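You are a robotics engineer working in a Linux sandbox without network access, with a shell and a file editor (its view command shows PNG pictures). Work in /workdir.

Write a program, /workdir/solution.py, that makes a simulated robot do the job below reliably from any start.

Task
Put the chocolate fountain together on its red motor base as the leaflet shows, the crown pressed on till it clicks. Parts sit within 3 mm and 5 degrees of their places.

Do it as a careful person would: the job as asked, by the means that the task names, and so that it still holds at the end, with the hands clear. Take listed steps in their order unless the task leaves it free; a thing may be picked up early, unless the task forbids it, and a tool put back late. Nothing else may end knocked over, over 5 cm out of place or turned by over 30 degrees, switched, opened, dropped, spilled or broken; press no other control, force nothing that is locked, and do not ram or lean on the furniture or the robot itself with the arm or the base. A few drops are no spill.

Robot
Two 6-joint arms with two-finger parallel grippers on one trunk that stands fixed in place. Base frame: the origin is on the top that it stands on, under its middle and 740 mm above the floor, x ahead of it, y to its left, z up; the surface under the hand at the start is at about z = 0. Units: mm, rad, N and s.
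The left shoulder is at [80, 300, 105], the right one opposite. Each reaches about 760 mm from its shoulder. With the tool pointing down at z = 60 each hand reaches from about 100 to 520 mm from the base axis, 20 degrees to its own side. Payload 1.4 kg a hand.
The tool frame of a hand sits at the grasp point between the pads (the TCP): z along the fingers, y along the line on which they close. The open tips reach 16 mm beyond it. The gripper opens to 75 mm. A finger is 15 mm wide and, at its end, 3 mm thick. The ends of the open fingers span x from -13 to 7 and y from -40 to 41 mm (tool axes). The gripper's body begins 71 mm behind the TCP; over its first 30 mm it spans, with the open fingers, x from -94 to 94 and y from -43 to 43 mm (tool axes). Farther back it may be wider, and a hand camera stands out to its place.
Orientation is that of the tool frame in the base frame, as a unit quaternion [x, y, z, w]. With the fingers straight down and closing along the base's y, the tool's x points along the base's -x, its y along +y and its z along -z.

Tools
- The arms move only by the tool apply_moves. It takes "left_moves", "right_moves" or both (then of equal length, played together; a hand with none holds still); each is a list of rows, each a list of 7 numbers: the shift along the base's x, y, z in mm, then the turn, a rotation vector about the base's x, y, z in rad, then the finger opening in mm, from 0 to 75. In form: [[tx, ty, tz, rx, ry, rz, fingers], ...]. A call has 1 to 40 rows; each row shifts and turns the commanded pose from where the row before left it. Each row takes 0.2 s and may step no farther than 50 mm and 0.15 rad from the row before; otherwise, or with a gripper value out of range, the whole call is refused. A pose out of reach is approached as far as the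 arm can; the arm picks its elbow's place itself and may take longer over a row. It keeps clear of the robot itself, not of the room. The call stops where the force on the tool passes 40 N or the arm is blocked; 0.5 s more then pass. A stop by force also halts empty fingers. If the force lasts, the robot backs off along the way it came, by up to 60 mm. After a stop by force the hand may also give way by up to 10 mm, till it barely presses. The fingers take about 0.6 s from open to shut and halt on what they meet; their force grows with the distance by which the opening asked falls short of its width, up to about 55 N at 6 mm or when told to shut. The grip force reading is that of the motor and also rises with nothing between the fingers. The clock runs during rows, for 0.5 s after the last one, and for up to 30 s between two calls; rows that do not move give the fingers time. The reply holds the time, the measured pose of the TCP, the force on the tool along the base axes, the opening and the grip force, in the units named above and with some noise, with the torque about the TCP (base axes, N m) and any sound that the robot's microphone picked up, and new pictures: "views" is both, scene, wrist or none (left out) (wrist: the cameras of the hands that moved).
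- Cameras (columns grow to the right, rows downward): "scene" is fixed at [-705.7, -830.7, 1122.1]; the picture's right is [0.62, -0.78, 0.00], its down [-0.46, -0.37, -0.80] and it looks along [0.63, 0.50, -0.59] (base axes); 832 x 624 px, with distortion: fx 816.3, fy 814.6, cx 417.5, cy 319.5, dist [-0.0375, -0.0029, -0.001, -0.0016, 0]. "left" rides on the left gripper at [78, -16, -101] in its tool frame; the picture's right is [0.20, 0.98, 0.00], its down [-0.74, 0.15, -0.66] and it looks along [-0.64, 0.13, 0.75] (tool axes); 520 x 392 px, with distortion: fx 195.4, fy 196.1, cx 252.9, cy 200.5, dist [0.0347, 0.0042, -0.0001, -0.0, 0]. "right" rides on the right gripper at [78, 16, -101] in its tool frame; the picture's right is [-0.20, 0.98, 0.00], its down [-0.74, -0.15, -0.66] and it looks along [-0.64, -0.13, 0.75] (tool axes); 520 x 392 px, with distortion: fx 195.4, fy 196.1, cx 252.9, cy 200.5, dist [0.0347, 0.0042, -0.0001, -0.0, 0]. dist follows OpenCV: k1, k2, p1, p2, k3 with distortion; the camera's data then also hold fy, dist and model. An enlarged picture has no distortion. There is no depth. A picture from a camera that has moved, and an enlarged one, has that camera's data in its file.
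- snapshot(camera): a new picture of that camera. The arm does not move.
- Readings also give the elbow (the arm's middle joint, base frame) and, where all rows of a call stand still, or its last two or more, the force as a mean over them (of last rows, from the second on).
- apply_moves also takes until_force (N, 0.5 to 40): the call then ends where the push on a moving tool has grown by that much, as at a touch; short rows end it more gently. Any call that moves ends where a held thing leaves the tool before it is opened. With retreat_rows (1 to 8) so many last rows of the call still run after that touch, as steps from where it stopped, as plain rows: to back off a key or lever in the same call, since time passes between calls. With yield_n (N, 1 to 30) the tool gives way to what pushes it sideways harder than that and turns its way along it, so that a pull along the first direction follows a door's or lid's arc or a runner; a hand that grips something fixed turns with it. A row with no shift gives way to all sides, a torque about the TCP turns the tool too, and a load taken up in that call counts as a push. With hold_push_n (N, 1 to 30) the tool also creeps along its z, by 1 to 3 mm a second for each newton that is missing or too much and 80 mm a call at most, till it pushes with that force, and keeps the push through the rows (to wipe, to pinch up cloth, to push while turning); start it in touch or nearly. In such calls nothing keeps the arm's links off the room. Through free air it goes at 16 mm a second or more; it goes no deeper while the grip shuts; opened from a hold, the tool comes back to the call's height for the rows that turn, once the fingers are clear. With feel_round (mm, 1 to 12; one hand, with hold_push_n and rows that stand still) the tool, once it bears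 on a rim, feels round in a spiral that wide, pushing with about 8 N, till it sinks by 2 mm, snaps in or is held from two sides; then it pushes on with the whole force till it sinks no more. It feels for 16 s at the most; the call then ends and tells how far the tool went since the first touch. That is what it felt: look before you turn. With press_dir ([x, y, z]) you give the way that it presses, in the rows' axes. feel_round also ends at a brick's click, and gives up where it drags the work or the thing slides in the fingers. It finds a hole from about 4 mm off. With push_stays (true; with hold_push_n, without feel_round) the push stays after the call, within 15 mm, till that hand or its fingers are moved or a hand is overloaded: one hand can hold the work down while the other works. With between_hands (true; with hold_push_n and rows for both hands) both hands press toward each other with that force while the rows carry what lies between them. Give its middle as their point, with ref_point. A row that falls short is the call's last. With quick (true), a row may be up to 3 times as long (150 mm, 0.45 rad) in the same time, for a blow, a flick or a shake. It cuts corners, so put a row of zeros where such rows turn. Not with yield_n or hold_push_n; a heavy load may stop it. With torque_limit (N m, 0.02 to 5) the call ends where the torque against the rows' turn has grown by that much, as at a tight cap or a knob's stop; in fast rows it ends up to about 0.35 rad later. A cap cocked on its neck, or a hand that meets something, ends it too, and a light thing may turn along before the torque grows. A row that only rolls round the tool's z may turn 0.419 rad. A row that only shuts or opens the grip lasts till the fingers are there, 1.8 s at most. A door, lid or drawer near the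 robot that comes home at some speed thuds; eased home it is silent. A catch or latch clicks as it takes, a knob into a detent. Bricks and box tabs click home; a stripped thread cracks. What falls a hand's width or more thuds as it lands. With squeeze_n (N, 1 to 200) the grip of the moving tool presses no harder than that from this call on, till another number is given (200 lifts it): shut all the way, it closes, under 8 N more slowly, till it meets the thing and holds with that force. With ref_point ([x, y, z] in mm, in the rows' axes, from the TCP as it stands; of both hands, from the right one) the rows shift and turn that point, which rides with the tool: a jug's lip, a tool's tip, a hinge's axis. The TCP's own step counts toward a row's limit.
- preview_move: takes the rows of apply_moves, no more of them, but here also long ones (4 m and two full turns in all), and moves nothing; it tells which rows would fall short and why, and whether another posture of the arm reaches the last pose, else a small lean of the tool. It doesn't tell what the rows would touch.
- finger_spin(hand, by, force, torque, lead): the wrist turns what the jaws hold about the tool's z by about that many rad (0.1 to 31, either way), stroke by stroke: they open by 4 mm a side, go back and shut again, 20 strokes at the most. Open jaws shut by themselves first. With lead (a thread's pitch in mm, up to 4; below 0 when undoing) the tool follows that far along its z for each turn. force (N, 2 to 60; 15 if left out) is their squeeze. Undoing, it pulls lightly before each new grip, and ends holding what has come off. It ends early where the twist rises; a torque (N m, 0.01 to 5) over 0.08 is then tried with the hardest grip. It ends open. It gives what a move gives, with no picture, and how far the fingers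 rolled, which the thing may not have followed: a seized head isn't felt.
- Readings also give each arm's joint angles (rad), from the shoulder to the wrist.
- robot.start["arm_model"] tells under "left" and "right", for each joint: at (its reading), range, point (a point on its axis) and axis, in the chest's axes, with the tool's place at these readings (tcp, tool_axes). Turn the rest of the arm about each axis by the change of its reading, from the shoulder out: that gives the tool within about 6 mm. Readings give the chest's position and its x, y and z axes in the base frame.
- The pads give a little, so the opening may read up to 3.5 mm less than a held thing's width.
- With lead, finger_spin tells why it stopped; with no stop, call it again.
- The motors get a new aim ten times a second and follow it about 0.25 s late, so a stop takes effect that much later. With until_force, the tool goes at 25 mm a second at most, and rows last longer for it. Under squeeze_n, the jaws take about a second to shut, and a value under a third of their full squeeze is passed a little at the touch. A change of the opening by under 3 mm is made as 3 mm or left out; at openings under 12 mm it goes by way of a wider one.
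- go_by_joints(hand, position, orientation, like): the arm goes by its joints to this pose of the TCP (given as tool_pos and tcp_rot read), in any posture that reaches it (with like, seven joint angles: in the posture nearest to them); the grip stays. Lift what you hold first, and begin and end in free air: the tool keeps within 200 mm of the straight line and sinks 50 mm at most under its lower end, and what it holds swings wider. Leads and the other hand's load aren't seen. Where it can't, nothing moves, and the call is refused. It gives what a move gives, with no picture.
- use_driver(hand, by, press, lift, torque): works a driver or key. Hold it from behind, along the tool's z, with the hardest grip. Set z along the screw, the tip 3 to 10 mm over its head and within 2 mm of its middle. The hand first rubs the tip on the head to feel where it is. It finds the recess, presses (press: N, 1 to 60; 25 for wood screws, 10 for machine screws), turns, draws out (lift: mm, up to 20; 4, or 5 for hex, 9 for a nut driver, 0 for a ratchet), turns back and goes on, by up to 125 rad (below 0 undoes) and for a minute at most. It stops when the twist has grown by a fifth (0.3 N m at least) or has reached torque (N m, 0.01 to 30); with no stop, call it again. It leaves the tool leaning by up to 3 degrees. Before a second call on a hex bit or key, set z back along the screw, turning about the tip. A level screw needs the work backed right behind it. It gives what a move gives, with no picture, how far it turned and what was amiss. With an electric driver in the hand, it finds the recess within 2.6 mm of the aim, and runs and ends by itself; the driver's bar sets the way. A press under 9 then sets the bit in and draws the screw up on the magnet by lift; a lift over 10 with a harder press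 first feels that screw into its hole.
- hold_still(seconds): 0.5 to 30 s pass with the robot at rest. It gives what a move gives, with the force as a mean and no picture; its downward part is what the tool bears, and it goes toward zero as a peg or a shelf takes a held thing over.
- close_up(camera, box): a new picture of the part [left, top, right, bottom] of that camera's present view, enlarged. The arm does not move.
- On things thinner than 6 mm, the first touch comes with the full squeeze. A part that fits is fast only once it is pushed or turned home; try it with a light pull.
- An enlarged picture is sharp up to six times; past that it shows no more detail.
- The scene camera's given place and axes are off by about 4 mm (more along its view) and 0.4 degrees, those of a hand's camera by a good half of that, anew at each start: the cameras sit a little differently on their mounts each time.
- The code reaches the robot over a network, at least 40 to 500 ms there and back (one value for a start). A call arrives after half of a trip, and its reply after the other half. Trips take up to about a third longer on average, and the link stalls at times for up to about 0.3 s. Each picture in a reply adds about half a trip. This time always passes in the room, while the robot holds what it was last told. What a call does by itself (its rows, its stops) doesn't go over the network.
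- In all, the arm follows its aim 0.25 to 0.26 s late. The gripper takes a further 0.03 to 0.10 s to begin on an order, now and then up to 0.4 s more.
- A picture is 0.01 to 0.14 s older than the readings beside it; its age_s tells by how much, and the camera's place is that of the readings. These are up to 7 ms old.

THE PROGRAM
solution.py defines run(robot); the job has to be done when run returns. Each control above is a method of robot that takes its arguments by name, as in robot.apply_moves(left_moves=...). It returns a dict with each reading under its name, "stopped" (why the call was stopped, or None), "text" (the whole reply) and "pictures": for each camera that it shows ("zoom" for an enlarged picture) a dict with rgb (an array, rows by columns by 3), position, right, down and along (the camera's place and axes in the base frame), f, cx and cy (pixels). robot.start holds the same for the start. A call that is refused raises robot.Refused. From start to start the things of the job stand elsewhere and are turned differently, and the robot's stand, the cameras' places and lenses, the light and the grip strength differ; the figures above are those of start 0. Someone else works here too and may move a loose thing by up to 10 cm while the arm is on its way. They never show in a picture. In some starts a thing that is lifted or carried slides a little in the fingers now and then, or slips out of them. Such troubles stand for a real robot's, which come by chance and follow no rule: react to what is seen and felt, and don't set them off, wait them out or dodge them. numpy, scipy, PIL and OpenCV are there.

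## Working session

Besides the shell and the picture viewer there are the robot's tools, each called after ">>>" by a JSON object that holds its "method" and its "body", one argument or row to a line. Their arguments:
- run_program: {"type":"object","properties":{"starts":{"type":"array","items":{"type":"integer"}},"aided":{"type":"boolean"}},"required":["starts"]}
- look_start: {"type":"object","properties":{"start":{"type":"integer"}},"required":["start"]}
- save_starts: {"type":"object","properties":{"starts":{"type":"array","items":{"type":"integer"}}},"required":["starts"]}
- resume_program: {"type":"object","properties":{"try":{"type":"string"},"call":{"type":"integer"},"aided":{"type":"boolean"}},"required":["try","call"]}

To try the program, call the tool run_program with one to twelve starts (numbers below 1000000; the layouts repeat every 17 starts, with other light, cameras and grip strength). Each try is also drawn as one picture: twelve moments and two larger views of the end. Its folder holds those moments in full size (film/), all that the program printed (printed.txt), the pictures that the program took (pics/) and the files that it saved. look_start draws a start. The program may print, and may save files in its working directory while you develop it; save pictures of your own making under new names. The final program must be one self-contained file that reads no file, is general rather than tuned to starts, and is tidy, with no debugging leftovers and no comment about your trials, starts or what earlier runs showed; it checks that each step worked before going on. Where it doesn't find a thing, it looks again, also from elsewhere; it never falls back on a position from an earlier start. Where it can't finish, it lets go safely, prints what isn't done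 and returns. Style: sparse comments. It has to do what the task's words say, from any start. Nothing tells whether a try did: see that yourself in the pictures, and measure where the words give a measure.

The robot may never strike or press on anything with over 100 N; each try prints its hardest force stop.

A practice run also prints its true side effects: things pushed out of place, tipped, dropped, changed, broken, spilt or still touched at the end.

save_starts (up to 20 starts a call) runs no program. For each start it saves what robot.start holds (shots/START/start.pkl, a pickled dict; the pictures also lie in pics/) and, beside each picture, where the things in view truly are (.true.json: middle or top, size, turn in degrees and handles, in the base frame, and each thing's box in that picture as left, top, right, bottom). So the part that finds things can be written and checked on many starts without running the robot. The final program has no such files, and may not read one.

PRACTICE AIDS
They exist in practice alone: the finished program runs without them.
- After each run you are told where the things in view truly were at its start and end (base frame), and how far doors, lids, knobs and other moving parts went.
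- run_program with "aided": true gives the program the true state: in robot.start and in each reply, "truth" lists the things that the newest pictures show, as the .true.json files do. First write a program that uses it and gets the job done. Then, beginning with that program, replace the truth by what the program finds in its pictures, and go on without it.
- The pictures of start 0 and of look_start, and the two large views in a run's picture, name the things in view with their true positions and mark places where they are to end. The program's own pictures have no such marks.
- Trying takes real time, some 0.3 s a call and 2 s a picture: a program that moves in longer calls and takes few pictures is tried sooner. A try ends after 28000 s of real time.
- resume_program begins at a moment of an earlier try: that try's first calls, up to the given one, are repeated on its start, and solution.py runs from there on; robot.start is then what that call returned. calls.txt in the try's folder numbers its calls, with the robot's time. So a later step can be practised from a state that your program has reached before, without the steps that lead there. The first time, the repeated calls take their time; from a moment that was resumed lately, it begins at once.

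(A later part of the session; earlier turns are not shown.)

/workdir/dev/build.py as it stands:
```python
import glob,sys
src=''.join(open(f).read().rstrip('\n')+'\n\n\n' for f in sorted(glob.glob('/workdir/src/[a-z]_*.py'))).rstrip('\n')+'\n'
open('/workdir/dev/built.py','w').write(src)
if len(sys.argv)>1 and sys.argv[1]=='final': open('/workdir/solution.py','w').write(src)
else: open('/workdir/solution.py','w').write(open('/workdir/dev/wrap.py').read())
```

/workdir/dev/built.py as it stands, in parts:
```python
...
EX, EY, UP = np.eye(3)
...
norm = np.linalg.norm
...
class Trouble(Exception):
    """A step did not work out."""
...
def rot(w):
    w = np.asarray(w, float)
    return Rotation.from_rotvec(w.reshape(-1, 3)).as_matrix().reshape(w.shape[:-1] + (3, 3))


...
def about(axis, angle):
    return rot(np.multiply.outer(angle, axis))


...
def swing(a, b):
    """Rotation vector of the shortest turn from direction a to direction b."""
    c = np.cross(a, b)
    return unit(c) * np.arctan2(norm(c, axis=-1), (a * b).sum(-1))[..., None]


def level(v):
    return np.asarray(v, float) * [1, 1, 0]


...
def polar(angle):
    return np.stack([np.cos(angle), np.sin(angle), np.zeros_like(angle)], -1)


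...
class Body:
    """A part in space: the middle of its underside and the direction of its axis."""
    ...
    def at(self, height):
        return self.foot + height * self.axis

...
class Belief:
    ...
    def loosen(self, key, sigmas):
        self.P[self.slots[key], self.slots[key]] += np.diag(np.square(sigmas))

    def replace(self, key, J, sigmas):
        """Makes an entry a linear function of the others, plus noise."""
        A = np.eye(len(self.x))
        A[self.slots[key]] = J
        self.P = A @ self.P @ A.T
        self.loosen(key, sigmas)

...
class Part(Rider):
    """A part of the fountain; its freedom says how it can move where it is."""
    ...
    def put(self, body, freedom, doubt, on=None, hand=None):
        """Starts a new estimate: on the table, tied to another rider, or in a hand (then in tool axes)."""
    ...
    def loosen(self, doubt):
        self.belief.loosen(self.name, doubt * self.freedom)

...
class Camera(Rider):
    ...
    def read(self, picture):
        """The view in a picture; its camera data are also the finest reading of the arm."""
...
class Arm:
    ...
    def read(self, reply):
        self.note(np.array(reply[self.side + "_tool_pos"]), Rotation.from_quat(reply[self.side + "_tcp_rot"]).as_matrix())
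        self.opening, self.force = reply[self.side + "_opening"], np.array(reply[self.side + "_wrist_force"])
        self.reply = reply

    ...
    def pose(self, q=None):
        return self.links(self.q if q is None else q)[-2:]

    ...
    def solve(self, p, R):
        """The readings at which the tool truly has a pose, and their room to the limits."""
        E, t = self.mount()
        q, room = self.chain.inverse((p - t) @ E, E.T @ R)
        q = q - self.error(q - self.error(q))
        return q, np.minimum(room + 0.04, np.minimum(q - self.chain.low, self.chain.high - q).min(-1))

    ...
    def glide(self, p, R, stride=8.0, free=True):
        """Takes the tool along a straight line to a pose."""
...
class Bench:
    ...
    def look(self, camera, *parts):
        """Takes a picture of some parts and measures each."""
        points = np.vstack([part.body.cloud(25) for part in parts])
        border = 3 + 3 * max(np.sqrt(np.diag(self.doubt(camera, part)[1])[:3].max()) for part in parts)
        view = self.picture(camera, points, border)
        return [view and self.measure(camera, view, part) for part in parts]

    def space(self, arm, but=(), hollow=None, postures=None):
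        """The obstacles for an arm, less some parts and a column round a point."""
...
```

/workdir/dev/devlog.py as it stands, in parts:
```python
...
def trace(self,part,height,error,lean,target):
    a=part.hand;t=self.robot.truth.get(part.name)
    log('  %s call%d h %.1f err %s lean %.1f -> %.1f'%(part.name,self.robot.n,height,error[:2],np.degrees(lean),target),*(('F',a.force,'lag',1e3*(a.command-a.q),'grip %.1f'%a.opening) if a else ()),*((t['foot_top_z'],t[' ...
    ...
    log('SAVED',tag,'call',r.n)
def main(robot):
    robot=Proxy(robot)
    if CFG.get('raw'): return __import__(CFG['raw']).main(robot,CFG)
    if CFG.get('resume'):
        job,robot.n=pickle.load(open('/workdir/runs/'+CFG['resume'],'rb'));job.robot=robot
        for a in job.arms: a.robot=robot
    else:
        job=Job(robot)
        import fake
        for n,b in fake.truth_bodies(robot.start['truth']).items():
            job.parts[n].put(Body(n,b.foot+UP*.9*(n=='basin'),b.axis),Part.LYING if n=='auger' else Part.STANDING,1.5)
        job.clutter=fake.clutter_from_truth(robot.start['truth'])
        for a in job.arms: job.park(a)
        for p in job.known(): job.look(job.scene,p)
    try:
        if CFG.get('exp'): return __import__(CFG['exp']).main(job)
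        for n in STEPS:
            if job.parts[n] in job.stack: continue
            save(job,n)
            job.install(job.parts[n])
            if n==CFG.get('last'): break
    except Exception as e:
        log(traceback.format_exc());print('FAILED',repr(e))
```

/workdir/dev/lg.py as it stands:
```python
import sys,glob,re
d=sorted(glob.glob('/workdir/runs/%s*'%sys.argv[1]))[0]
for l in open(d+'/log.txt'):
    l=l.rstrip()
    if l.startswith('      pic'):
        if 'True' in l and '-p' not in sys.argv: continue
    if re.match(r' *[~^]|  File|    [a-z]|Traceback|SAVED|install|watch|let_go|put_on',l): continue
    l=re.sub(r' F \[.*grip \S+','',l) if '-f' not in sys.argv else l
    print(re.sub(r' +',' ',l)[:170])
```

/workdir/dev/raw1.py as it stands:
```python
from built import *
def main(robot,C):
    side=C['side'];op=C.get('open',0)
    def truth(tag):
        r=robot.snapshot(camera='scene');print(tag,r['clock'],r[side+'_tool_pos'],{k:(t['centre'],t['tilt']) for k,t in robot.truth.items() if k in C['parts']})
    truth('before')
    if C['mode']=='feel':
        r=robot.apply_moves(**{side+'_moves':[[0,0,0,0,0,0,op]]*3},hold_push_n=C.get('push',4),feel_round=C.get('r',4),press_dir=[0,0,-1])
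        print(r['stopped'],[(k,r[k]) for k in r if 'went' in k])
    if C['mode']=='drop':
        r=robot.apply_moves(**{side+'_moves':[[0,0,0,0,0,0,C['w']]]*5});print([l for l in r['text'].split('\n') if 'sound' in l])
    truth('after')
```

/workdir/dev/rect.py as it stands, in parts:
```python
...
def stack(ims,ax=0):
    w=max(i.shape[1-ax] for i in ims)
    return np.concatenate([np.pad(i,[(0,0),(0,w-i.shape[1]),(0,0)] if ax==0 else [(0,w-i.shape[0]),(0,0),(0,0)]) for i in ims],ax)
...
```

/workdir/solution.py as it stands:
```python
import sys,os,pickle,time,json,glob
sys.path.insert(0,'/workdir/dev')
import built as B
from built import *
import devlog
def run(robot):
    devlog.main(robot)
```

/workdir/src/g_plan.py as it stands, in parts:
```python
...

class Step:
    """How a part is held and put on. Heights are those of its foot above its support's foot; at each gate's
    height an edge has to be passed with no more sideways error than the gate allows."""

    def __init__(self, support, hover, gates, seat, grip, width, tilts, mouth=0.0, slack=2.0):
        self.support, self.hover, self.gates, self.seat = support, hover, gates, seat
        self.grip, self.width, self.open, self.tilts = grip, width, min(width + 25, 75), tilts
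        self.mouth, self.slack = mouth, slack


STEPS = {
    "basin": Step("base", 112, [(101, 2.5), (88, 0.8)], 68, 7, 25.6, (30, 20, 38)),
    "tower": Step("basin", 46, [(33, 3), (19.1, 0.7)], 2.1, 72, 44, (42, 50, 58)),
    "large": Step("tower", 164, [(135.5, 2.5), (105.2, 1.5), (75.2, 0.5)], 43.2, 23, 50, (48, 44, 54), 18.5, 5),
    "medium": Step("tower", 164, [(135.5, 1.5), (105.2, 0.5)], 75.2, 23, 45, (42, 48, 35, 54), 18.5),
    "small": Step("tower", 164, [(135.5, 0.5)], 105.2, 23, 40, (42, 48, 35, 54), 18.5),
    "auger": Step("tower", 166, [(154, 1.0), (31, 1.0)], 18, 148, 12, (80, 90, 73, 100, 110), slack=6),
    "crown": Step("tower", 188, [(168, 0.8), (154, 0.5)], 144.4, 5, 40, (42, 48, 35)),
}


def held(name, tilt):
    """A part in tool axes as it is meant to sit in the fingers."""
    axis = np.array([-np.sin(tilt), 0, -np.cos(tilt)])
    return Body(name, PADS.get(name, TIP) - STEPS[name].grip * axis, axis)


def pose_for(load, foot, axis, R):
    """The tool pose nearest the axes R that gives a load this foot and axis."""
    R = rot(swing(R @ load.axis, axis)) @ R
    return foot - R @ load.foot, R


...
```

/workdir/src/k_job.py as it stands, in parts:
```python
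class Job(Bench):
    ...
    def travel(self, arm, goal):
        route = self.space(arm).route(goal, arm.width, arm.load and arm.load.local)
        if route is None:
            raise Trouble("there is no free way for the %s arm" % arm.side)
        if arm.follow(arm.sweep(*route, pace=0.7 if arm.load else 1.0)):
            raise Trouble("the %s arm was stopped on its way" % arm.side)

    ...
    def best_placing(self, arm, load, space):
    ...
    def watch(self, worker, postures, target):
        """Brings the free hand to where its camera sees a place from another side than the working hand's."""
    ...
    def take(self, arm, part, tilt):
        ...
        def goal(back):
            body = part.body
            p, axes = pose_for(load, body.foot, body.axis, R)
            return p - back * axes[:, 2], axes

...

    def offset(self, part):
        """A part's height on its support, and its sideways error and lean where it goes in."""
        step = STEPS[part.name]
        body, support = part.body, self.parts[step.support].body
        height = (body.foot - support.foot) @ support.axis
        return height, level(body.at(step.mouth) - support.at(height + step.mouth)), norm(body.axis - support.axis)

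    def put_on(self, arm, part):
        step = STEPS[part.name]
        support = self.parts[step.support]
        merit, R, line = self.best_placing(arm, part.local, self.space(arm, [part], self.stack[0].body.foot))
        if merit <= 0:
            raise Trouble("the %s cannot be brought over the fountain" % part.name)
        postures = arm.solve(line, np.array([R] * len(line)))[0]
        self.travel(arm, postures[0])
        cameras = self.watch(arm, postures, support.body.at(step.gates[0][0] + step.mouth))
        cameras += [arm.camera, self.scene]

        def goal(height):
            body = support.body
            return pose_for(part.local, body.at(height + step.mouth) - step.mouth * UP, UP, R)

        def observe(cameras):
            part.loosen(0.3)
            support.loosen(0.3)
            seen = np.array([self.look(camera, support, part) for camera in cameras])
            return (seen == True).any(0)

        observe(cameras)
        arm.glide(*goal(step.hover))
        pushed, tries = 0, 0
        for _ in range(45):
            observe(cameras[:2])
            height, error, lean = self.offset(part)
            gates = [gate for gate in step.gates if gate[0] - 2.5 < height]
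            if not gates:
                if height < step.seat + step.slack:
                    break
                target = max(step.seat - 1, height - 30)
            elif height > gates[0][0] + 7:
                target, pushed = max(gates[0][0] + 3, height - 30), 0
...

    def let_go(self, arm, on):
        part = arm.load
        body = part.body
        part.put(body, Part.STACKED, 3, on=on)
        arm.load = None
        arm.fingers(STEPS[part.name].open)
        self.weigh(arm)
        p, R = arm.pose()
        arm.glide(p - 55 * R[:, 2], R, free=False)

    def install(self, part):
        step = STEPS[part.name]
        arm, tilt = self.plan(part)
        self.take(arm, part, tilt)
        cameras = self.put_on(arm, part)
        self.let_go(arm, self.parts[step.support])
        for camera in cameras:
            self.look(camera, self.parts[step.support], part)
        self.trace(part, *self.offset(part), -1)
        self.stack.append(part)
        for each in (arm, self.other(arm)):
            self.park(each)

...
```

>>> {"method": "resume_program", "body": {
  "try": "017_start3",
  "call": 204,
  "aided": true
}}

```text
start 3: the program crashed; ended at 261 s after 1 calls; force stops 0; side effects: cf large is still touched; picture: runs/019_start3/film.png
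truly, at the start (base frame, mm): fountain motor base middle [211.0, 12.0, 51.0], turned 1.0 degrees; fountain basin middle [227.0, 270.0, 19.0], turned -90.0 degrees; fountain tower middle [413.0, -91.0, 77.0], turned -48.0 degrees; large fountain tier middle [159.0, -162.0, 17.0], turned -151.0 degrees; medium fountain tier middle [291.0, -350.0, 17.0], turned 37.0 degrees; small fountain tier middle [507.0, -297.0, 17.0], turned -107.0 degrees; fountain auger middle [441.0, 290.0, 11.0], turned -11.0 degrees; fountain crown middle [408.0, -361.0, 10.0], turned -14.0 degrees; black filter foam middle [425.0, -485.0, 45.0], turned -90.0 degrees; filter grid middle [285.0, -466.0, 50.0], turned -90.0 degrees; filter grid middle [285.0, -511.0, 50.0], turned -90.0 degrees; drip stand middle [285.0, -515.0, 13.0], turned -90.0 degrees; blue filter foam middle [425.0, -575.0, 45.0], turned -90.0 degrees; filter impeller middle [285.0, -559.0, 27.0], turned -90.0 degrees; chocolate fountain leaflet middle [622.0, 50.0, 133.0], turned -86.0 degrees; carbon cartridge middle [425.0, -660.0, 45.0], turned -90.0 degrees
truly, at the end (base frame, mm): fountain motor base middle [211.0, 12.0, 51.0], turned 1.0 degrees; fountain basin middle [211.0, 13.0, 85.0], turned 171.0 degrees; fountain tower middle [212.0, 13.0, 146.0], turned -19.0 degrees; large fountain tier middle [214.0, 10.0, 162.0], turned 170.0 degrees; small fountain tier middle [507.0, -297.0, 17.0], turned -107.0 degrees; fountain auger middle [441.0, 290.0, 11.0], turned -11.0 degrees; fountain crown middle [408.0, -361.0, 10.0], turned -14.0 degrees; chocolate fountain leaflet middle [622.0, 50.0, 133.0], turned -86.0 degrees
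Traceback (most recent call last):
  File "solution.py", line 7, in run
    devlog.main(robot)
    ~~~~~~~~~~~^^^^^^^
  File "/workdir/dev/devlog.py", line 60, in main
    if CFG.get('raw'): return __import__(CFG['raw']).main(robot,CFG)
                              ~~~~~~~~~~~~~~~~~~~~~~~~~~~^^^^^^^^^^^
  File "/workdir/dev/raw1.py", line 6, in main
    truth('before')
    ~~~~~^^^^^^^^^^
  File "/workdir/dev/raw1.py", line 5, in truth
    r=robot.snapshot(camera='scene');print(tag,r['clock'],r[side+'_tool_pos'],{k:(t['centre'],t['tilt']) for k,t in robot.truth.items() if k in C['parts']})
                                               ~^^^^^^^^^
KeyError: 'clock'
```

```bash
cd /workdir; echo '{"raw":"raw1","mode":"drop","w":60,"side":"left","parts":["tower","large"]}' > dev/cfg.json
```

```text
(no output)
```

>>> {"method": "resume_program", "body": {
  "try": "017_start3",
  "call": 204,
  "aided": true
}}

```text
start 3: the program crashed; ended at 261 s after 1 calls; force stops 0; side effects: cf large is still touched; picture: runs/020_start3/film.png
truly, at the start (base frame, mm): fountain motor base middle [211.0, 12.0, 51.0], turned 1.0 degrees; fountain basin middle [227.0, 270.0, 19.0], turned -90.0 degrees; fountain tower middle [413.0, -91.0, 77.0], turned -48.0 degrees; large fountain tier middle [159.0, -162.0, 17.0], turned -151.0 degrees; medium fountain tier middle [291.0, -350.0, 17.0], turned 37.0 degrees; small fountain tier middle [507.0, -297.0, 17.0], turned -107.0 degrees; fountain auger middle [441.0, 290.0, 11.0], turned -11.0 degrees; fountain crown middle [408.0, -361.0, 10.0], turned -14.0 degrees; black filter foam middle [425.0, -485.0, 45.0], turned -90.0 degrees; filter grid middle [285.0, -466.0, 50.0], turned -90.0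 degrees; filter grid middle [285.0, -511.0, 50.0], turned -90.0 degrees; drip stand middle [285.0, -515.0, 13.0], turned -90.0 degrees; blue filter foam middle [425.0, -575.0, 45.0], turned -90.0 degrees; filter impeller middle [285.0, -559.0, 27.0], turned -90.0 degrees; chocolate fountain leaflet middle [622.0, 50.0, 133.0], turned -86.0 degrees; carbon cartridge middle [425.0, -660.0, 45.0], turned -90.0 degrees
truly, at the end (base frame, mm): fountain motor base middle [211.0, 12.0, 51.0], turned 1.0 degrees; fountain basin middle [211.0, 13.0, 85.0], turned 171.0 degrees; fountain tower middle [212.0, 13.0, 146.0], turned -19.0 degrees; large fountain tier middle [214.0, 10.0, 162.0], turned 170.0 degrees; small fountain tier middle [507.0, -297.0, 17.0], turned -107.0 degrees; fountain auger middle [441.0, 290.0, 11.0], turned -11.0 degrees; fountain crown middle [408.0, -361.0, 10.0], turned -14.0 degrees; chocolate fountain leaflet middle [622.0, 50.0, 133.0], turned -86.0 degrees
Traceback (most recent call last):
  File "solution.py", line 7, in run
    devlog.main(robot)
    ~~~~~~~~~~~^^^^^^^
  File "/workdir/dev/devlog.py", line 60, in main
    if CFG.get('raw'): return __import__(CFG['raw']).main(robot,CFG)
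                              ~~~~~~~~~~~~~~~~~~~~~~~~~~~^^^^^^^^^^^
  File "/workdir/dev/raw1.py", line 6, in main
    truth('before')
    ~~~~~^^^^^^^^^^
  File "/workdir/dev/raw1.py", line 5, in truth
    r=robot.snapshot(camera='scene');print(tag,r['clock'],r[side+'_tool_pos'],{k:(t['centre'],t['tilt']) for k,t in robot.truth.items() if k in C['parts']})
                                               ~^^^^^^^^^
KeyError: 'clock'
```

```bash
cd /workdir; sed -i "s/print(tag,r\['clock'\],r\[side+'_tool_pos'\],/print(tag,/" dev/raw1.py; cat dev/cfg.json
```

```text
{"raw":"raw1","mode":"drop","w":60,"side":"left","parts":["tower","large"]}
```

>>> {"method": "resume_program", "body": {
  "try": "017_start3",
  "call": 204,
  "aided": true
}}

```text
start 3: the program ran to its end; ended at 263 s after 3 calls; force stops 0; side effects: none; picture: runs/021_start3/film.png
truly, at the start (base frame, mm): fountain motor base middle [211.0, 12.0, 51.0], turned 1.0 degrees; fountain basin middle [227.0, 270.0, 19.0], turned -90.0 degrees; fountain tower middle [413.0, -91.0, 77.0], turned -48.0 degrees; large fountain tier middle [159.0, -162.0, 17.0], turned -151.0 degrees; medium fountain tier middle [291.0, -350.0, 17.0], turned 37.0 degrees; small fountain tier middle [507.0, -297.0, 17.0], turned -107.0 degrees; fountain auger middle [441.0, 290.0, 11.0], turned -11.0 degrees; fountain crown middle [408.0, -361.0, 10.0], turned -14.0 degrees; black filter foam middle [425.0, -485.0, 45.0], turned -90.0 degrees; filter grid middle [285.0, -466.0, 50.0], turned -90.0 degrees; filter grid middle [285.0, -511.0, 50.0], turned -90.0 degrees; drip stand middle [285.0, -515.0, 13.0], turned -90.0 degrees; blue filter foam middle [425.0, -575.0, 45.0], turned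 -90.0 degrees; filter impeller middle [285.0, -559.0, 27.0], turned -90.0 degrees; chocolate fountain leaflet middle [622.0, 50.0, 133.0], turned -86.0 degrees; carbon cartridge middle [425.0, -660.0, 45.0], turned -90.0 degrees
truly, at the end (base frame, mm): fountain motor base middle [211.0, 12.0, 51.0], turned 1.0 degrees; fountain basin middle [211.0, 13.0, 85.0], turned 171.0 degrees; fountain tower middle [212.0, 13.0, 146.0], turned -19.0 degrees; large fountain tier middle [212.0, 12.0, 130.0], turned 170.0 degrees; small fountain tier middle [507.0, -297.0, 17.0], turned -107.0 degrees; fountain auger middle [441.0, 290.0, 11.0], turned -11.0 degrees; fountain crown middle [408.0, -361.0, 10.0], turned -14.0 degrees; chocolate fountain leaflet middle [622.0, 50.0, 133.0], turned -86.0 degrees
before {'tower': ([212.0, 13.0, 146.0], 0), 'large': ([214.0, 10.0, 162.0], 0)}
[]
after {'tower': ([212.0, 13.0, 146.0], 0), 'large': ([212.0, 12.0, 130.0], 0)}
```

```bash
cd /workdir; echo '{"raw":"raw1","mode":"feel","side":"left","parts":["tower","large"]}' > dev/cfg.json
```

```text
(no output)
```

>>> {"method": "resume_program", "body": {
  "try": "017_start3",
  "call": 204,
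  "aided": true
}}

```text
start 3: the program ran to its end; ended at 281 s after 3 calls; force stops 0; side effects: cf large is still touched; picture: runs/022_start3/film.png
truly, at the start (base frame, mm): fountain motor base middle [211.0, 12.0, 51.0], turned 1.0 degrees; fountain basin middle [227.0, 270.0, 19.0], turned -90.0 degrees; fountain tower middle [413.0, -91.0, 77.0], turned -48.0 degrees; large fountain tier middle [159.0, -162.0, 17.0], turned -151.0 degrees; medium fountain tier middle [291.0, -350.0, 17.0], turned 37.0 degrees; small fountain tier middle [507.0, -297.0, 17.0], turned -107.0 degrees; fountain auger middle [441.0, 290.0, 11.0], turned -11.0 degrees; fountain crown middle [408.0, -361.0, 10.0], turned -14.0 degrees; black filter foam middle [425.0, -485.0, 45.0], turned -90.0 degrees; filter grid middle [285.0, -466.0, 50.0], turned -90.0 degrees; filter grid middle [285.0, -511.0, 50.0], turned -90.0 degrees; drip stand middle [285.0, -515.0, 13.0], turned -90.0 degrees; blue filter foam middle [425.0, -575.0, 45.0], turned -90.0 degrees; filter impeller middle [285.0, -559.0, 27.0], turned -90.0 degrees; chocolate fountain leaflet middle [622.0, 50.0, 133.0], turned -86.0 degrees; carbon cartridge middle [425.0, -660.0, 45.0], turned -90.0 degrees
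truly, at the end (base frame, mm): fountain motor base middle [211.0, 12.0, 51.0], turned 1.0 degrees; fountain basin middle [211.0, 13.0, 85.0], turned 171.0 degrees; fountain tower middle [210.0, 13.0, 146.0], turned -13.0 degrees; large fountain tier middle [209.0, 12.0, 130.0], turned 174.0 degrees; small fountain tier middle [507.0, -297.0, 17.0], turned -107.0 degrees; fountain auger middle [441.0, 290.0, 11.0], turned -11.0 degrees; fountain crown middle [408.0, -361.0, 10.0], turned -14.0 degrees; chocolate fountain leaflet middle [622.0, 50.0, 133.0], turned -86.0 degrees
before {'tower': ([212.0, 13.0, 146.0], 0), 'large': ([214.0, 10.0, 162.0], 0)}
stopped in row 3 (left hand): it sank and bears again, or is held from two sides; the commanded pose is now the measured one [('the left tool went since the first touch', [-4.9, 3.4, -32.1])]
after {'tower': ([210.0, 13.0, 146.0], 0), 'large': ([209.0, 12.0, 130.0], 1)}
```

```bash
cd /workdir; echo '{"raw":"raw1","mode":"feel","side":"left","parts":["tower","medium"]}' > dev/cfg.json
```

```text
(no output)
```

>>> {"method": "resume_program", "body": {
  "try": "017_start5",
  "call": 205,
  "aided": true
}}

```text
start 5: the program ran to its end; ended at 301 s after 3 calls; force stops 0; side effects: cf medium is still touched; picture: runs/023_start5/film.png
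truly, at the start (base frame, mm): fountain motor base middle [297.0, 206.0, 51.0], turned -19.0 degrees; fountain basin middle [306.0, 479.0, 19.0], turned -27.0 degrees; fountain tower middle [422.0, 65.0, 77.0], turned 73.0 degrees; large fountain tier middle [234.0, 14.0, 17.0], turned 58.0 degrees; medium fountain tier middle [200.0, -166.0, 17.0], turned 164.0 degrees; small fountain tier middle [487.0, -64.0, 17.0], turned -21.0 degrees; fountain auger middle [464.0, 394.0, 11.0], turned -11.0 degrees; fountain crown middle [477.0, 146.0, 10.0], turned 0.0 degrees; black filter foam middle [425.0, -285.0, 45.0], turned -90.0 degrees; blue filter foam middle [425.0, -375.0, 45.0], turned -90.0 degrees; filter grid middle [285.0, -311.0, 50.0], turned -90.0 degrees; filter grid middle [285.0, -266.0, 50.0], turned -90.0 degrees; filter impeller middle [285.0, -359.0, 27.0], turned -90.0 degrees; drip stand middle [285.0, -315.0, 13.0], turned -90.0 degrees; carbon cartridge middle [425.0, -460.0, 45.0], turned -90.0 degrees; chocolate fountain leaflet middle [633.0, 261.0, 133.0], turned -90.0 degrees
truly, at the end (base frame, mm): fountain motor base middle [297.0, 206.0, 51.0], turned -19.0 degrees; fountain basin middle [297.0, 205.0, 85.0], turned -86.0 degrees; fountain tower middle [299.0, 205.0, 147.0], turned 95.0 degrees; large fountain tier middle [299.0, 205.0, 130.0], turned 79.0 degrees; medium fountain tier middle [303.0, 204.0, 192.0], turned -146.0 degrees; small fountain tier middle [487.0, -64.0, 17.0], turned -21.0 degrees; fountain auger middle [464.0, 394.0, 11.0], turned -11.0 degrees; fountain crown middle [477.0, 146.0, 10.0], turned 0.0 degrees; chocolate fountain leaflet middle [633.0, 261.0, 133.0], turned -90.0 degrees; filter grid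 middle [285.0, -266.0, 50.0], turned -90.0 degrees
before {'tower': ([298.0, 205.0, 146.0], 0), 'medium': ([301.0, 205.0, 192.0], 1)}
None [('the left tool went since the first touch', [2.2, -0.5, -0.8])]
after {'tower': ([299.0, 205.0, 147.0], 2), 'medium': ([303.0, 204.0, 192.0], 2)}
```

```bash
cd /workdir; echo '{"raw":"raw1","mode":"drop","w":55,"side":"left","parts":["tower","medium"]}' > dev/cfg.json
```

```text
(no output)
```

>>> {"method": "resume_program", "body": {
  "try": "017_start5",
  "call": 205,
  "aided": true
}}

```text
start 5: the program ran to its end; ended at 286 s after 3 calls; force stops 0; side effects: none; picture: runs/024_start5/film.png
truly, at the start (base frame, mm): fountain motor base middle [297.0, 206.0, 51.0], turned -19.0 degrees; fountain basin middle [306.0, 479.0, 19.0], turned -27.0 degrees; fountain tower middle [422.0, 65.0, 77.0], turned 73.0 degrees; large fountain tier middle [234.0, 14.0, 17.0], turned 58.0 degrees; medium fountain tier middle [200.0, -166.0, 17.0], turned 164.0 degrees; small fountain tier middle [487.0, -64.0, 17.0], turned -21.0 degrees; fountain auger middle [464.0, 394.0, 11.0], turned -11.0 degrees; fountain crown middle [477.0, 146.0, 10.0], turned 0.0 degrees; black filter foam middle [425.0, -285.0, 45.0], turned -90.0 degrees; blue filter foam middle [425.0, -375.0, 45.0], turned -90.0 degrees; filter grid middle [285.0, -311.0, 50.0], turned -90.0 degrees; filter grid middle [285.0, -266.0, 50.0], turned -90.0 degrees; filter impeller middle [285.0, -359.0, 27.0], turned -90.0 degrees; drip stand middle [285.0, -315.0, 13.0], turned -90.0 degrees; carbon cartridge middle [425.0, -460.0, 45.0], turned -90.0 degrees; chocolate fountain leaflet middle [633.0, 261.0, 133.0], turned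 -90.0 degrees
truly, at the end (base frame, mm): fountain motor base middle [297.0, 206.0, 51.0], turned -19.0 degrees; fountain basin middle [297.0, 205.0, 85.0], turned -86.0 degrees; fountain tower middle [297.0, 205.0, 146.0], turned 94.0 degrees; large fountain tier middle [298.0, 206.0, 130.0], turned 79.0 degrees; medium fountain tier middle [298.0, 205.0, 162.0], turned -150.0 degrees; small fountain tier middle [487.0, -64.0, 17.0], turned -21.0 degrees; fountain auger middle [464.0, 394.0, 11.0], turned -11.0 degrees; fountain crown middle [477.0, 146.0, 10.0], turned 0.0 degrees; chocolate fountain leaflet middle [633.0, 261.0, 133.0], turned -90.0 degrees; filter grid middle [285.0, -266.0, 50.0], turned -90.0 degrees
before {'tower': ([298.0, 205.0, 146.0], 0), 'medium': ([301.0, 205.0, 192.0], 1)}
[]
after {'tower': ([297.0, 205.0, 146.0], 0), 'medium': ([298.0, 205.0, 162.0], 0)}
```

```bash
cd /workdir; echo '{"raw":"raw1","mode":"feel","side":"right","parts":["tower","basin"]}' > dev/cfg.json
```

```text
(no output)
```

>>> {"method": "resume_program", "body": {
  "try": "017_start3",
  "call": 92,
  "aided": true
}}

```text
start 3: the program ran to its end; ended at 147 s after 3 calls; force stops 0; side effects: cf tower is still touched; picture: runs/025_start3/film.png
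truly, at the start (base frame, mm): fountain motor base middle [211.0, 12.0, 51.0], turned 1.0 degrees; fountain basin middle [227.0, 270.0, 19.0], turned -90.0 degrees; fountain tower middle [413.0, -91.0, 77.0], turned -48.0 degrees; large fountain tier middle [159.0, -162.0, 17.0], turned -151.0 degrees; medium fountain tier middle [291.0, -350.0, 17.0], turned 37.0 degrees; small fountain tier middle [507.0, -297.0, 17.0], turned -107.0 degrees; fountain auger middle [441.0, 290.0, 11.0], turned -11.0 degrees; fountain crown middle [408.0, -361.0, 10.0], turned -14.0 degrees; black filter foam middle [425.0, -485.0, 45.0], turned -90.0 degrees; filter grid middle [285.0, -466.0, 50.0], turned -90.0 degrees; filter grid middle [285.0, -511.0, 50.0], turned -90.0 degrees; drip stand middle [285.0, -515.0, 13.0], turned -90.0 degrees; blue filter foam middle [425.0, -575.0, 45.0], turned -90.0 degrees; filter impeller middle [285.0, -559.0, 27.0], turned -90.0 degrees; chocolate fountain leaflet middle [622.0, 50.0, 133.0], turned -86.0 degrees; carbon cartridge middle [425.0, -660.0, 45.0], turned -90.0 degrees
truly, at the end (base frame, mm): fountain motor base middle [211.0, 12.0, 51.0], turned 1.0 degrees; fountain basin middle [211.0, 12.0, 85.0], turned 171.0 degrees; fountain tower middle [218.0, 15.0, 163.0], turned -18.0 degrees; large fountain tier middle [159.0, -162.0, 17.0], turned -151.0 degrees; medium fountain tier middle [291.0, -350.0, 17.0], turned 37.0 degrees; small fountain tier middle [507.0, -297.0, 17.0], turned -107.0 degrees; fountain auger middle [441.0, 290.0, 11.0], turned -11.0 degrees; fountain crown middle [408.0, -361.0, 10.0], turned -14.0 degrees; chocolate fountain leaflet middle [622.0, 50.0, 133.0], turned -86.0 degrees
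before {'basin': ([211.0, 13.0, 85.0], 0), 'tower': ([212.0, 15.0, 163.0], 1)}
None [('the right tool went since the first touch', [6.3, 0.9, -1.5])]
after {'basin': ([211.0, 12.0, 85.0], 0), 'tower': ([218.0, 15.0, 163.0], 3)}
```

```bash
cd /workdir; python - <<'EOF'
s=open('src/g_plan.py').read()
old=s[s.index("class Step:"):s.index("def held(")]
new='''class Step:
    """How a part is held and put on. Heights are those of its foot above its support's foot. At each gate's
    height the part's mouth has to pass an edge, with no more sideways error than the gate allows."""

    def __init__(self, support, hover, gates, seat, grip, width, tilts, mouth=0.0, stop=-1.5, guided=False):
        self.support, self.hover, self.gates, self.seat = support, hover, gates, seat
        self.grip, self.width, self.open, self.tilts = grip, width, min(width + 25, 75), tilts
        self.mouth, self.stop, self.guided = mouth, seat + stop, guided


STEPS = {
    "basin": Step("base", 112, [(101, 4), (88, 1.5)], 67, 7, 25.6, (30, 20, 38)),
    "tower": Step("basin", 46, [(33, 4), (19.1, 0.7)], 2.3, 72, 44, (42, 50, 58)),
    "large": Step("tower", 164, [(135.5, 4), (105.2, 2.6), (75.2, 1.2)], 43.5, 23, 50, (48, 44, 54), 18.5, guided=True),
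    "medium": Step("tower", 164, [(135.5, 2.6), (105.2, 1.2)], 75.7, 23, 45, (42, 48, 35, 54), 18.5, guided=True),
    "small": Step("tower", 164, [(135.5, 0.6)], 105.7, 23, 40, (42, 48, 35, 54), 18.5),
    "auger": Step("tower", 166, [(154, 1.8)], 19, 148, 12, (80, 90, 73, 100), stop=3),
    "crown": Step("tower", 188, [(169.4, 2), (154, 0.6)], 144.4, 5, 40, (42, 48, 35)),
}


'''
s=s.replace(old,new)
open('src/g_plan.py','w').write(s)

s=open('src/k_job.py').read()
old=s[s.index("    def offset(self"):s.index("    def let_go(")]
new='''    def offset(self, part):
        """A part's height on its support, its sideways error where it goes in, and its lean."""
        step = STEPS[part.name]
        body, support = part.body, self.parts[step.support].body
        height = (body.foot - support.foot) @ support.axis
        probe = step.mouth + max(step.gates[-1][0] - height, 0) * (part.name == "auger")
        return height, level(body.at(probe) - support.at(height + probe)), norm(body.axis - support.axis)

    def observe(self, cameras, part):
        support = self.parts[STEPS[part.name].support]
        part.loosen(0.3)
        support.loosen(0.3)
        return [self.look(camera, support, part) for camera in cameras]

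    def shift(self, arm, part, height, along=0.0, across=0.0, straighten=False, free=True):
        """Takes the load to a height, and along and across the arm's plane, with as few joints as will do."""
        (p, R), body = arm.pose(), part.body
        now = self.offset(part)[0]
        centre = body.at(STEPS[part.name].mouth)
        lever = centre - arm.chain.foot
        ahead = polar(arm.q[0])
        turn = about(UP, across / (lever @ ahead))
        if straighten:
            turn = rot(swing(body.axis, UP)) @ turn
        goal = centre + along * ahead + across * np.cross(UP, ahead) + (height - now) * UP
        if arm.glide(goal + turn @ (p - centre), turn @ R, stride=5, free=free):
            raise Trouble("the %s struck something" % part.name)

    def pass_gate(self, arm, part, cameras, gate, room):
        """Lines a part up just above an edge and lowers it past; returns whether it got through."""
        bias, misses, tries = -0.4, 0, 0
        for _ in range(70):
            self.observe(cameras, part)
            height, error, lean = self.offset(part)
            if height < gate - 3:
                return True
            along, across = error @ polar(arm.q[0]) - bias, error @ np.cross(UP, polar(arm.q[0]))
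            allowed = 0.55 * room * (1 + 0.1 * tries)
            upright = norm(level(part.body.axis)) < 0.02 + 0.002 * tries
            self.trace(part, height, np.array([along + bias, across]), lean, gate)
            if height > gate + 3 + 3 * room or abs(across) > allowed or abs(along) > allowed + 0.4 or not upright:
                self.shift(arm, part, max(gate + 2.5, height - 30), -along, -across * (abs(across) > allowed), not upright)
                tries += 1
                continue
            self.shift(arm, part, gate - 7, free=False)
            height, error, lean = self.offset(part)
            self.trace(part, height, np.array([error @ polar(arm.q[0]), error @ np.cross(UP, polar(arm.q[0]))]), lean, -gate)
            if height < gate - 3:
                return True
            if STEPS[part.name].guided and gate == STEPS[part.name].gates[-1][0]:
                return False
            slide = error @ polar(arm.q[0])
            misses, tries = misses + 1, 0
            bias = -np.sign(slide) * (0.9, 0.3, 1.4, -0.3)[misses % 4 - 1]
            self.shift(arm, part, gate + 2.5, bias - slide)
        raise Trouble("the %s would not go on" % part.name)

    def put_on(self, arm, part):
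        step = STEPS[part.name]
        support = self.parts[step.support]
        merit, R, line = self.best_placing(arm, part.local, self.space(arm, [part], self.stack[0].body.foot))
        if merit <= 0:
            raise Trouble("the %s cannot be brought over the fountain" % part.name)
        postures = arm.solve(line, np.array([R] * len(line)))[0]
        self.travel(arm, postures[0])
        cameras = self.watch(arm, postures, support.body.at(step.gates[0][0] + step.mouth))
        cameras += [arm.camera, self.scene]
        self.observe(cameras, part)
        arm.glide(*pose_for(part.local, support.body.at(step.hover), UP, R))
        if all(self.pass_gate(arm, part, cameras[:2], *gate) for gate in step.gates):
            while self.offset(part)[0] > step.stop + 45:
                self.shift(arm, part, self.offset(part)[0] - 30)
                self.observe(cameras[:2], part)
                height, error, lean = self.offset(part)
                self.trace(part, height, error, lean, 1)
                self.shift(arm, part, height - 5, -error @ polar(arm.q[0]), -error @ np.cross(UP, polar(arm.q[0])))
            self.shift(arm, part, step.stop, free=False)
        self.trace(part, *self.offset(part), 0)
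        return cameras

'''
s=s.replace(old,new)
s=s.replace('''        body = part.body
        part.put(body, Part.STACKED, 3, on=on)''','''        part.put(Body(part.name, on.body.at(STEPS[part.name].seat), on.body.axis), Part.STACKED, 2, on=on)''')
s=s.replace('''        self.let_go(arm, self.parts[step.support])
''','''        if part.name == "crown":
            self.press(arm, part, cameras)
        self.let_go(arm, self.parts[step.support])
''')
s+='''
    def press(self, arm, part, cameras):
        self.checkpoint("press")
        raise Trouble("no press yet")

    def checkpoint(self, tag):
        pass
'''
open('src/k_job.py','w').write(s)
s=open('dev/devlog.py').read()
s=s.replace("def main(robot):","B.Job.checkpoint=save\ndef main(robot):")
open('dev/devlog.py','w').write(s)
EOF
echo '{"wrap":["install","take","put_on","let_go","watch"],"resume":"017_start5/state_auger.pkl"}' > dev/cfg.json; python dev/build.py; grep SAVED runs/017_start5/log.txt
```

```text
SAVED basin call 10
SAVED tower call 58
SAVED large call 95
SAVED medium call 146
SAVED small call 272
SAVED auger call 317
```

>>> {"method": "resume_program", "body": {
  "try": "017_start5",
  "call": 317,
  "aided": true
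}}

```text
start 5: the program ran to its end; ended at 481 s after 61 calls; force stops 0; side effects: none; picture: runs/026_start5/film.png
truly, at the start (base frame, mm): fountain motor base middle [297.0, 206.0, 51.0], turned -19.0 degrees; fountain basin middle [306.0, 479.0, 19.0], turned -27.0 degrees; fountain tower middle [422.0, 65.0, 77.0], turned 73.0 degrees; large fountain tier middle [234.0, 14.0, 17.0], turned 58.0 degrees; medium fountain tier middle [200.0, -166.0, 17.0], turned 164.0 degrees; small fountain tier middle [487.0, -64.0, 17.0], turned -21.0 degrees; fountain auger middle [464.0, 394.0, 11.0], turned -11.0 degrees; fountain crown middle [477.0, 146.0, 10.0], turned 0.0 degrees; black filter foam middle [425.0, -285.0, 45.0], turned -90.0 degrees; blue filter foam middle [425.0, -375.0, 45.0], turned -90.0 degrees; filter grid middle [285.0, -311.0, 50.0], turned -90.0 degrees; filter grid middle [285.0, -266.0, 50.0], turned -90.0 degrees; filter impeller middle [285.0, -359.0, 27.0], turned -90.0 degrees; drip stand middle [285.0, -315.0, 13.0], turned -90.0 degrees; carbon cartridge middle [425.0, -460.0, 45.0], turned -90.0 degrees; chocolate fountain leaflet middle [633.0, 261.0, 133.0], turned -90.0 degrees
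truly, at the end (base frame, mm): fountain motor base middle [297.0, 206.0, 51.0], turned -19.0 degrees; fountain basin middle [297.0, 205.0, 85.0], turned -86.0 degrees; fountain tower middle [298.0, 205.0, 146.0], turned 95.0 degrees; large fountain tier middle [298.0, 206.0, 130.0], turned 79.0 degrees; medium fountain tier middle [298.0, 205.0, 162.0], turned -146.0 degrees; small fountain tier middle [298.0, 205.0, 192.0], turned -1.0 degrees; fountain auger middle [300.0, 205.0, 181.0], turned -32.0 degrees; fountain crown middle [477.0, 146.0, 10.0], turned 0.0 degrees; chocolate fountain leaflet middle [633.0, 261.0, 133.0], turned -90.0 degrees; filter grid middle [285.0, -266.0, 50.0], turned -90.0 degrees
FAILED Trouble('the hand cannot go that way')
```

```bash
cd /workdir; python dev/lg.py 026; grep SAVED runs/026*/log.txt
```

```text
take left auger 1.4 call 317 t132
 pic7 call334 left tower None 0.00 n0 s0 [0. 0. 0.]
 pic10 call338 left tower None 0.00 n0 s0 [0. 0. 0.]
 auger call338 h 164.9 err [-1.4 0.9] lean 0.2 -> 154.0 [232.0, 393.0] 1
 pic12 call341 left tower None 0.00 n0 s0 [0. 0. 0.]
 auger call341 h 155.1 err [-8.3 -5.8] lean 3.3 -> 154.0 [224.0, 385.0] 1
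 pic14 call344 left tower None 0.00 n0 s0 [0. 0. 0.]
 auger call344 h 154.7 err [-0.7 1.1] lean 3.2 -> 154.0 [224.0, 384.0] 2
 auger call345 h 154.1 err [0.3 0.3] lean 4.1 -> -154.0 [223.0, 383.0] 0
 pic16 call348 left tower None 0.00 n0 s0 [0. 0. 0.]
 auger call348 h 157.0 err [1.6 2.1] lean 4.6 -> 154.0 [225.0, 385.0] 0
 pic18 call351 left tower None 0.00 n0 s0 [0. 0. 0.]
 auger call351 h 158.4 err [0.3 2.1] lean 5.3 -> 154.0 [226.0, 386.0] 1
 pic20 call354 left tower None 0.00 n0 s0 [0. 0. 0.]
 auger call354 h 153.1 err [1.6 1.1] lean 3.8 -> 154.0 [223.0, 383.0] 1
 pic22 call357 left tower None 0.00 n0 s0 [0. 0. 0.]
 auger call357 h 157.8 err [1.3 2.1] lean 4.5 -> 154.0 [225.0, 386.0] 1
 pic24 call360 left tower None 0.00 n0 s0 [0. 0. 0.]
 auger call360 h 159.9 err [-3.3 -2.2] lean 5.3 -> 154.0 [228.0, 388.0] 1
 pic26 call363 left tower None 0.00 n0 s0 [0. 0. 0.]
 auger call363 h 156.4 err [-2. -0.6] lean 5.3 -> 154.0 [225.0, 385.0] 1
 auger call364 h 147.7 err [-2.7 -1.1] lean 5.5 -> -154.0 [216.0, 377.0] 1
 pic28 call367 left tower None 0.00 n0 s0 [0. 0. 0.]
 auger call367 h 118.1 err [-1.8 1.7] lean 5.1 -> 1.0 [187.0, 347.0] 1
 auger call371 h 81.5 err [-2.5 -0.1] lean 1.9 -> 1.0 [152.0, 312.0] 1
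 auger call375 h 48.4 err [-0.2 0.5] lean 1.4 -> 1.0 [118.0, 278.0] 1
 auger call377 h 31.0 err [-0.9 -1.4] lean 3.1 -> 0.0 [101.0, 262.0] 2
built.Trouble: the hand cannot go that way

SAVED auger call 317
```

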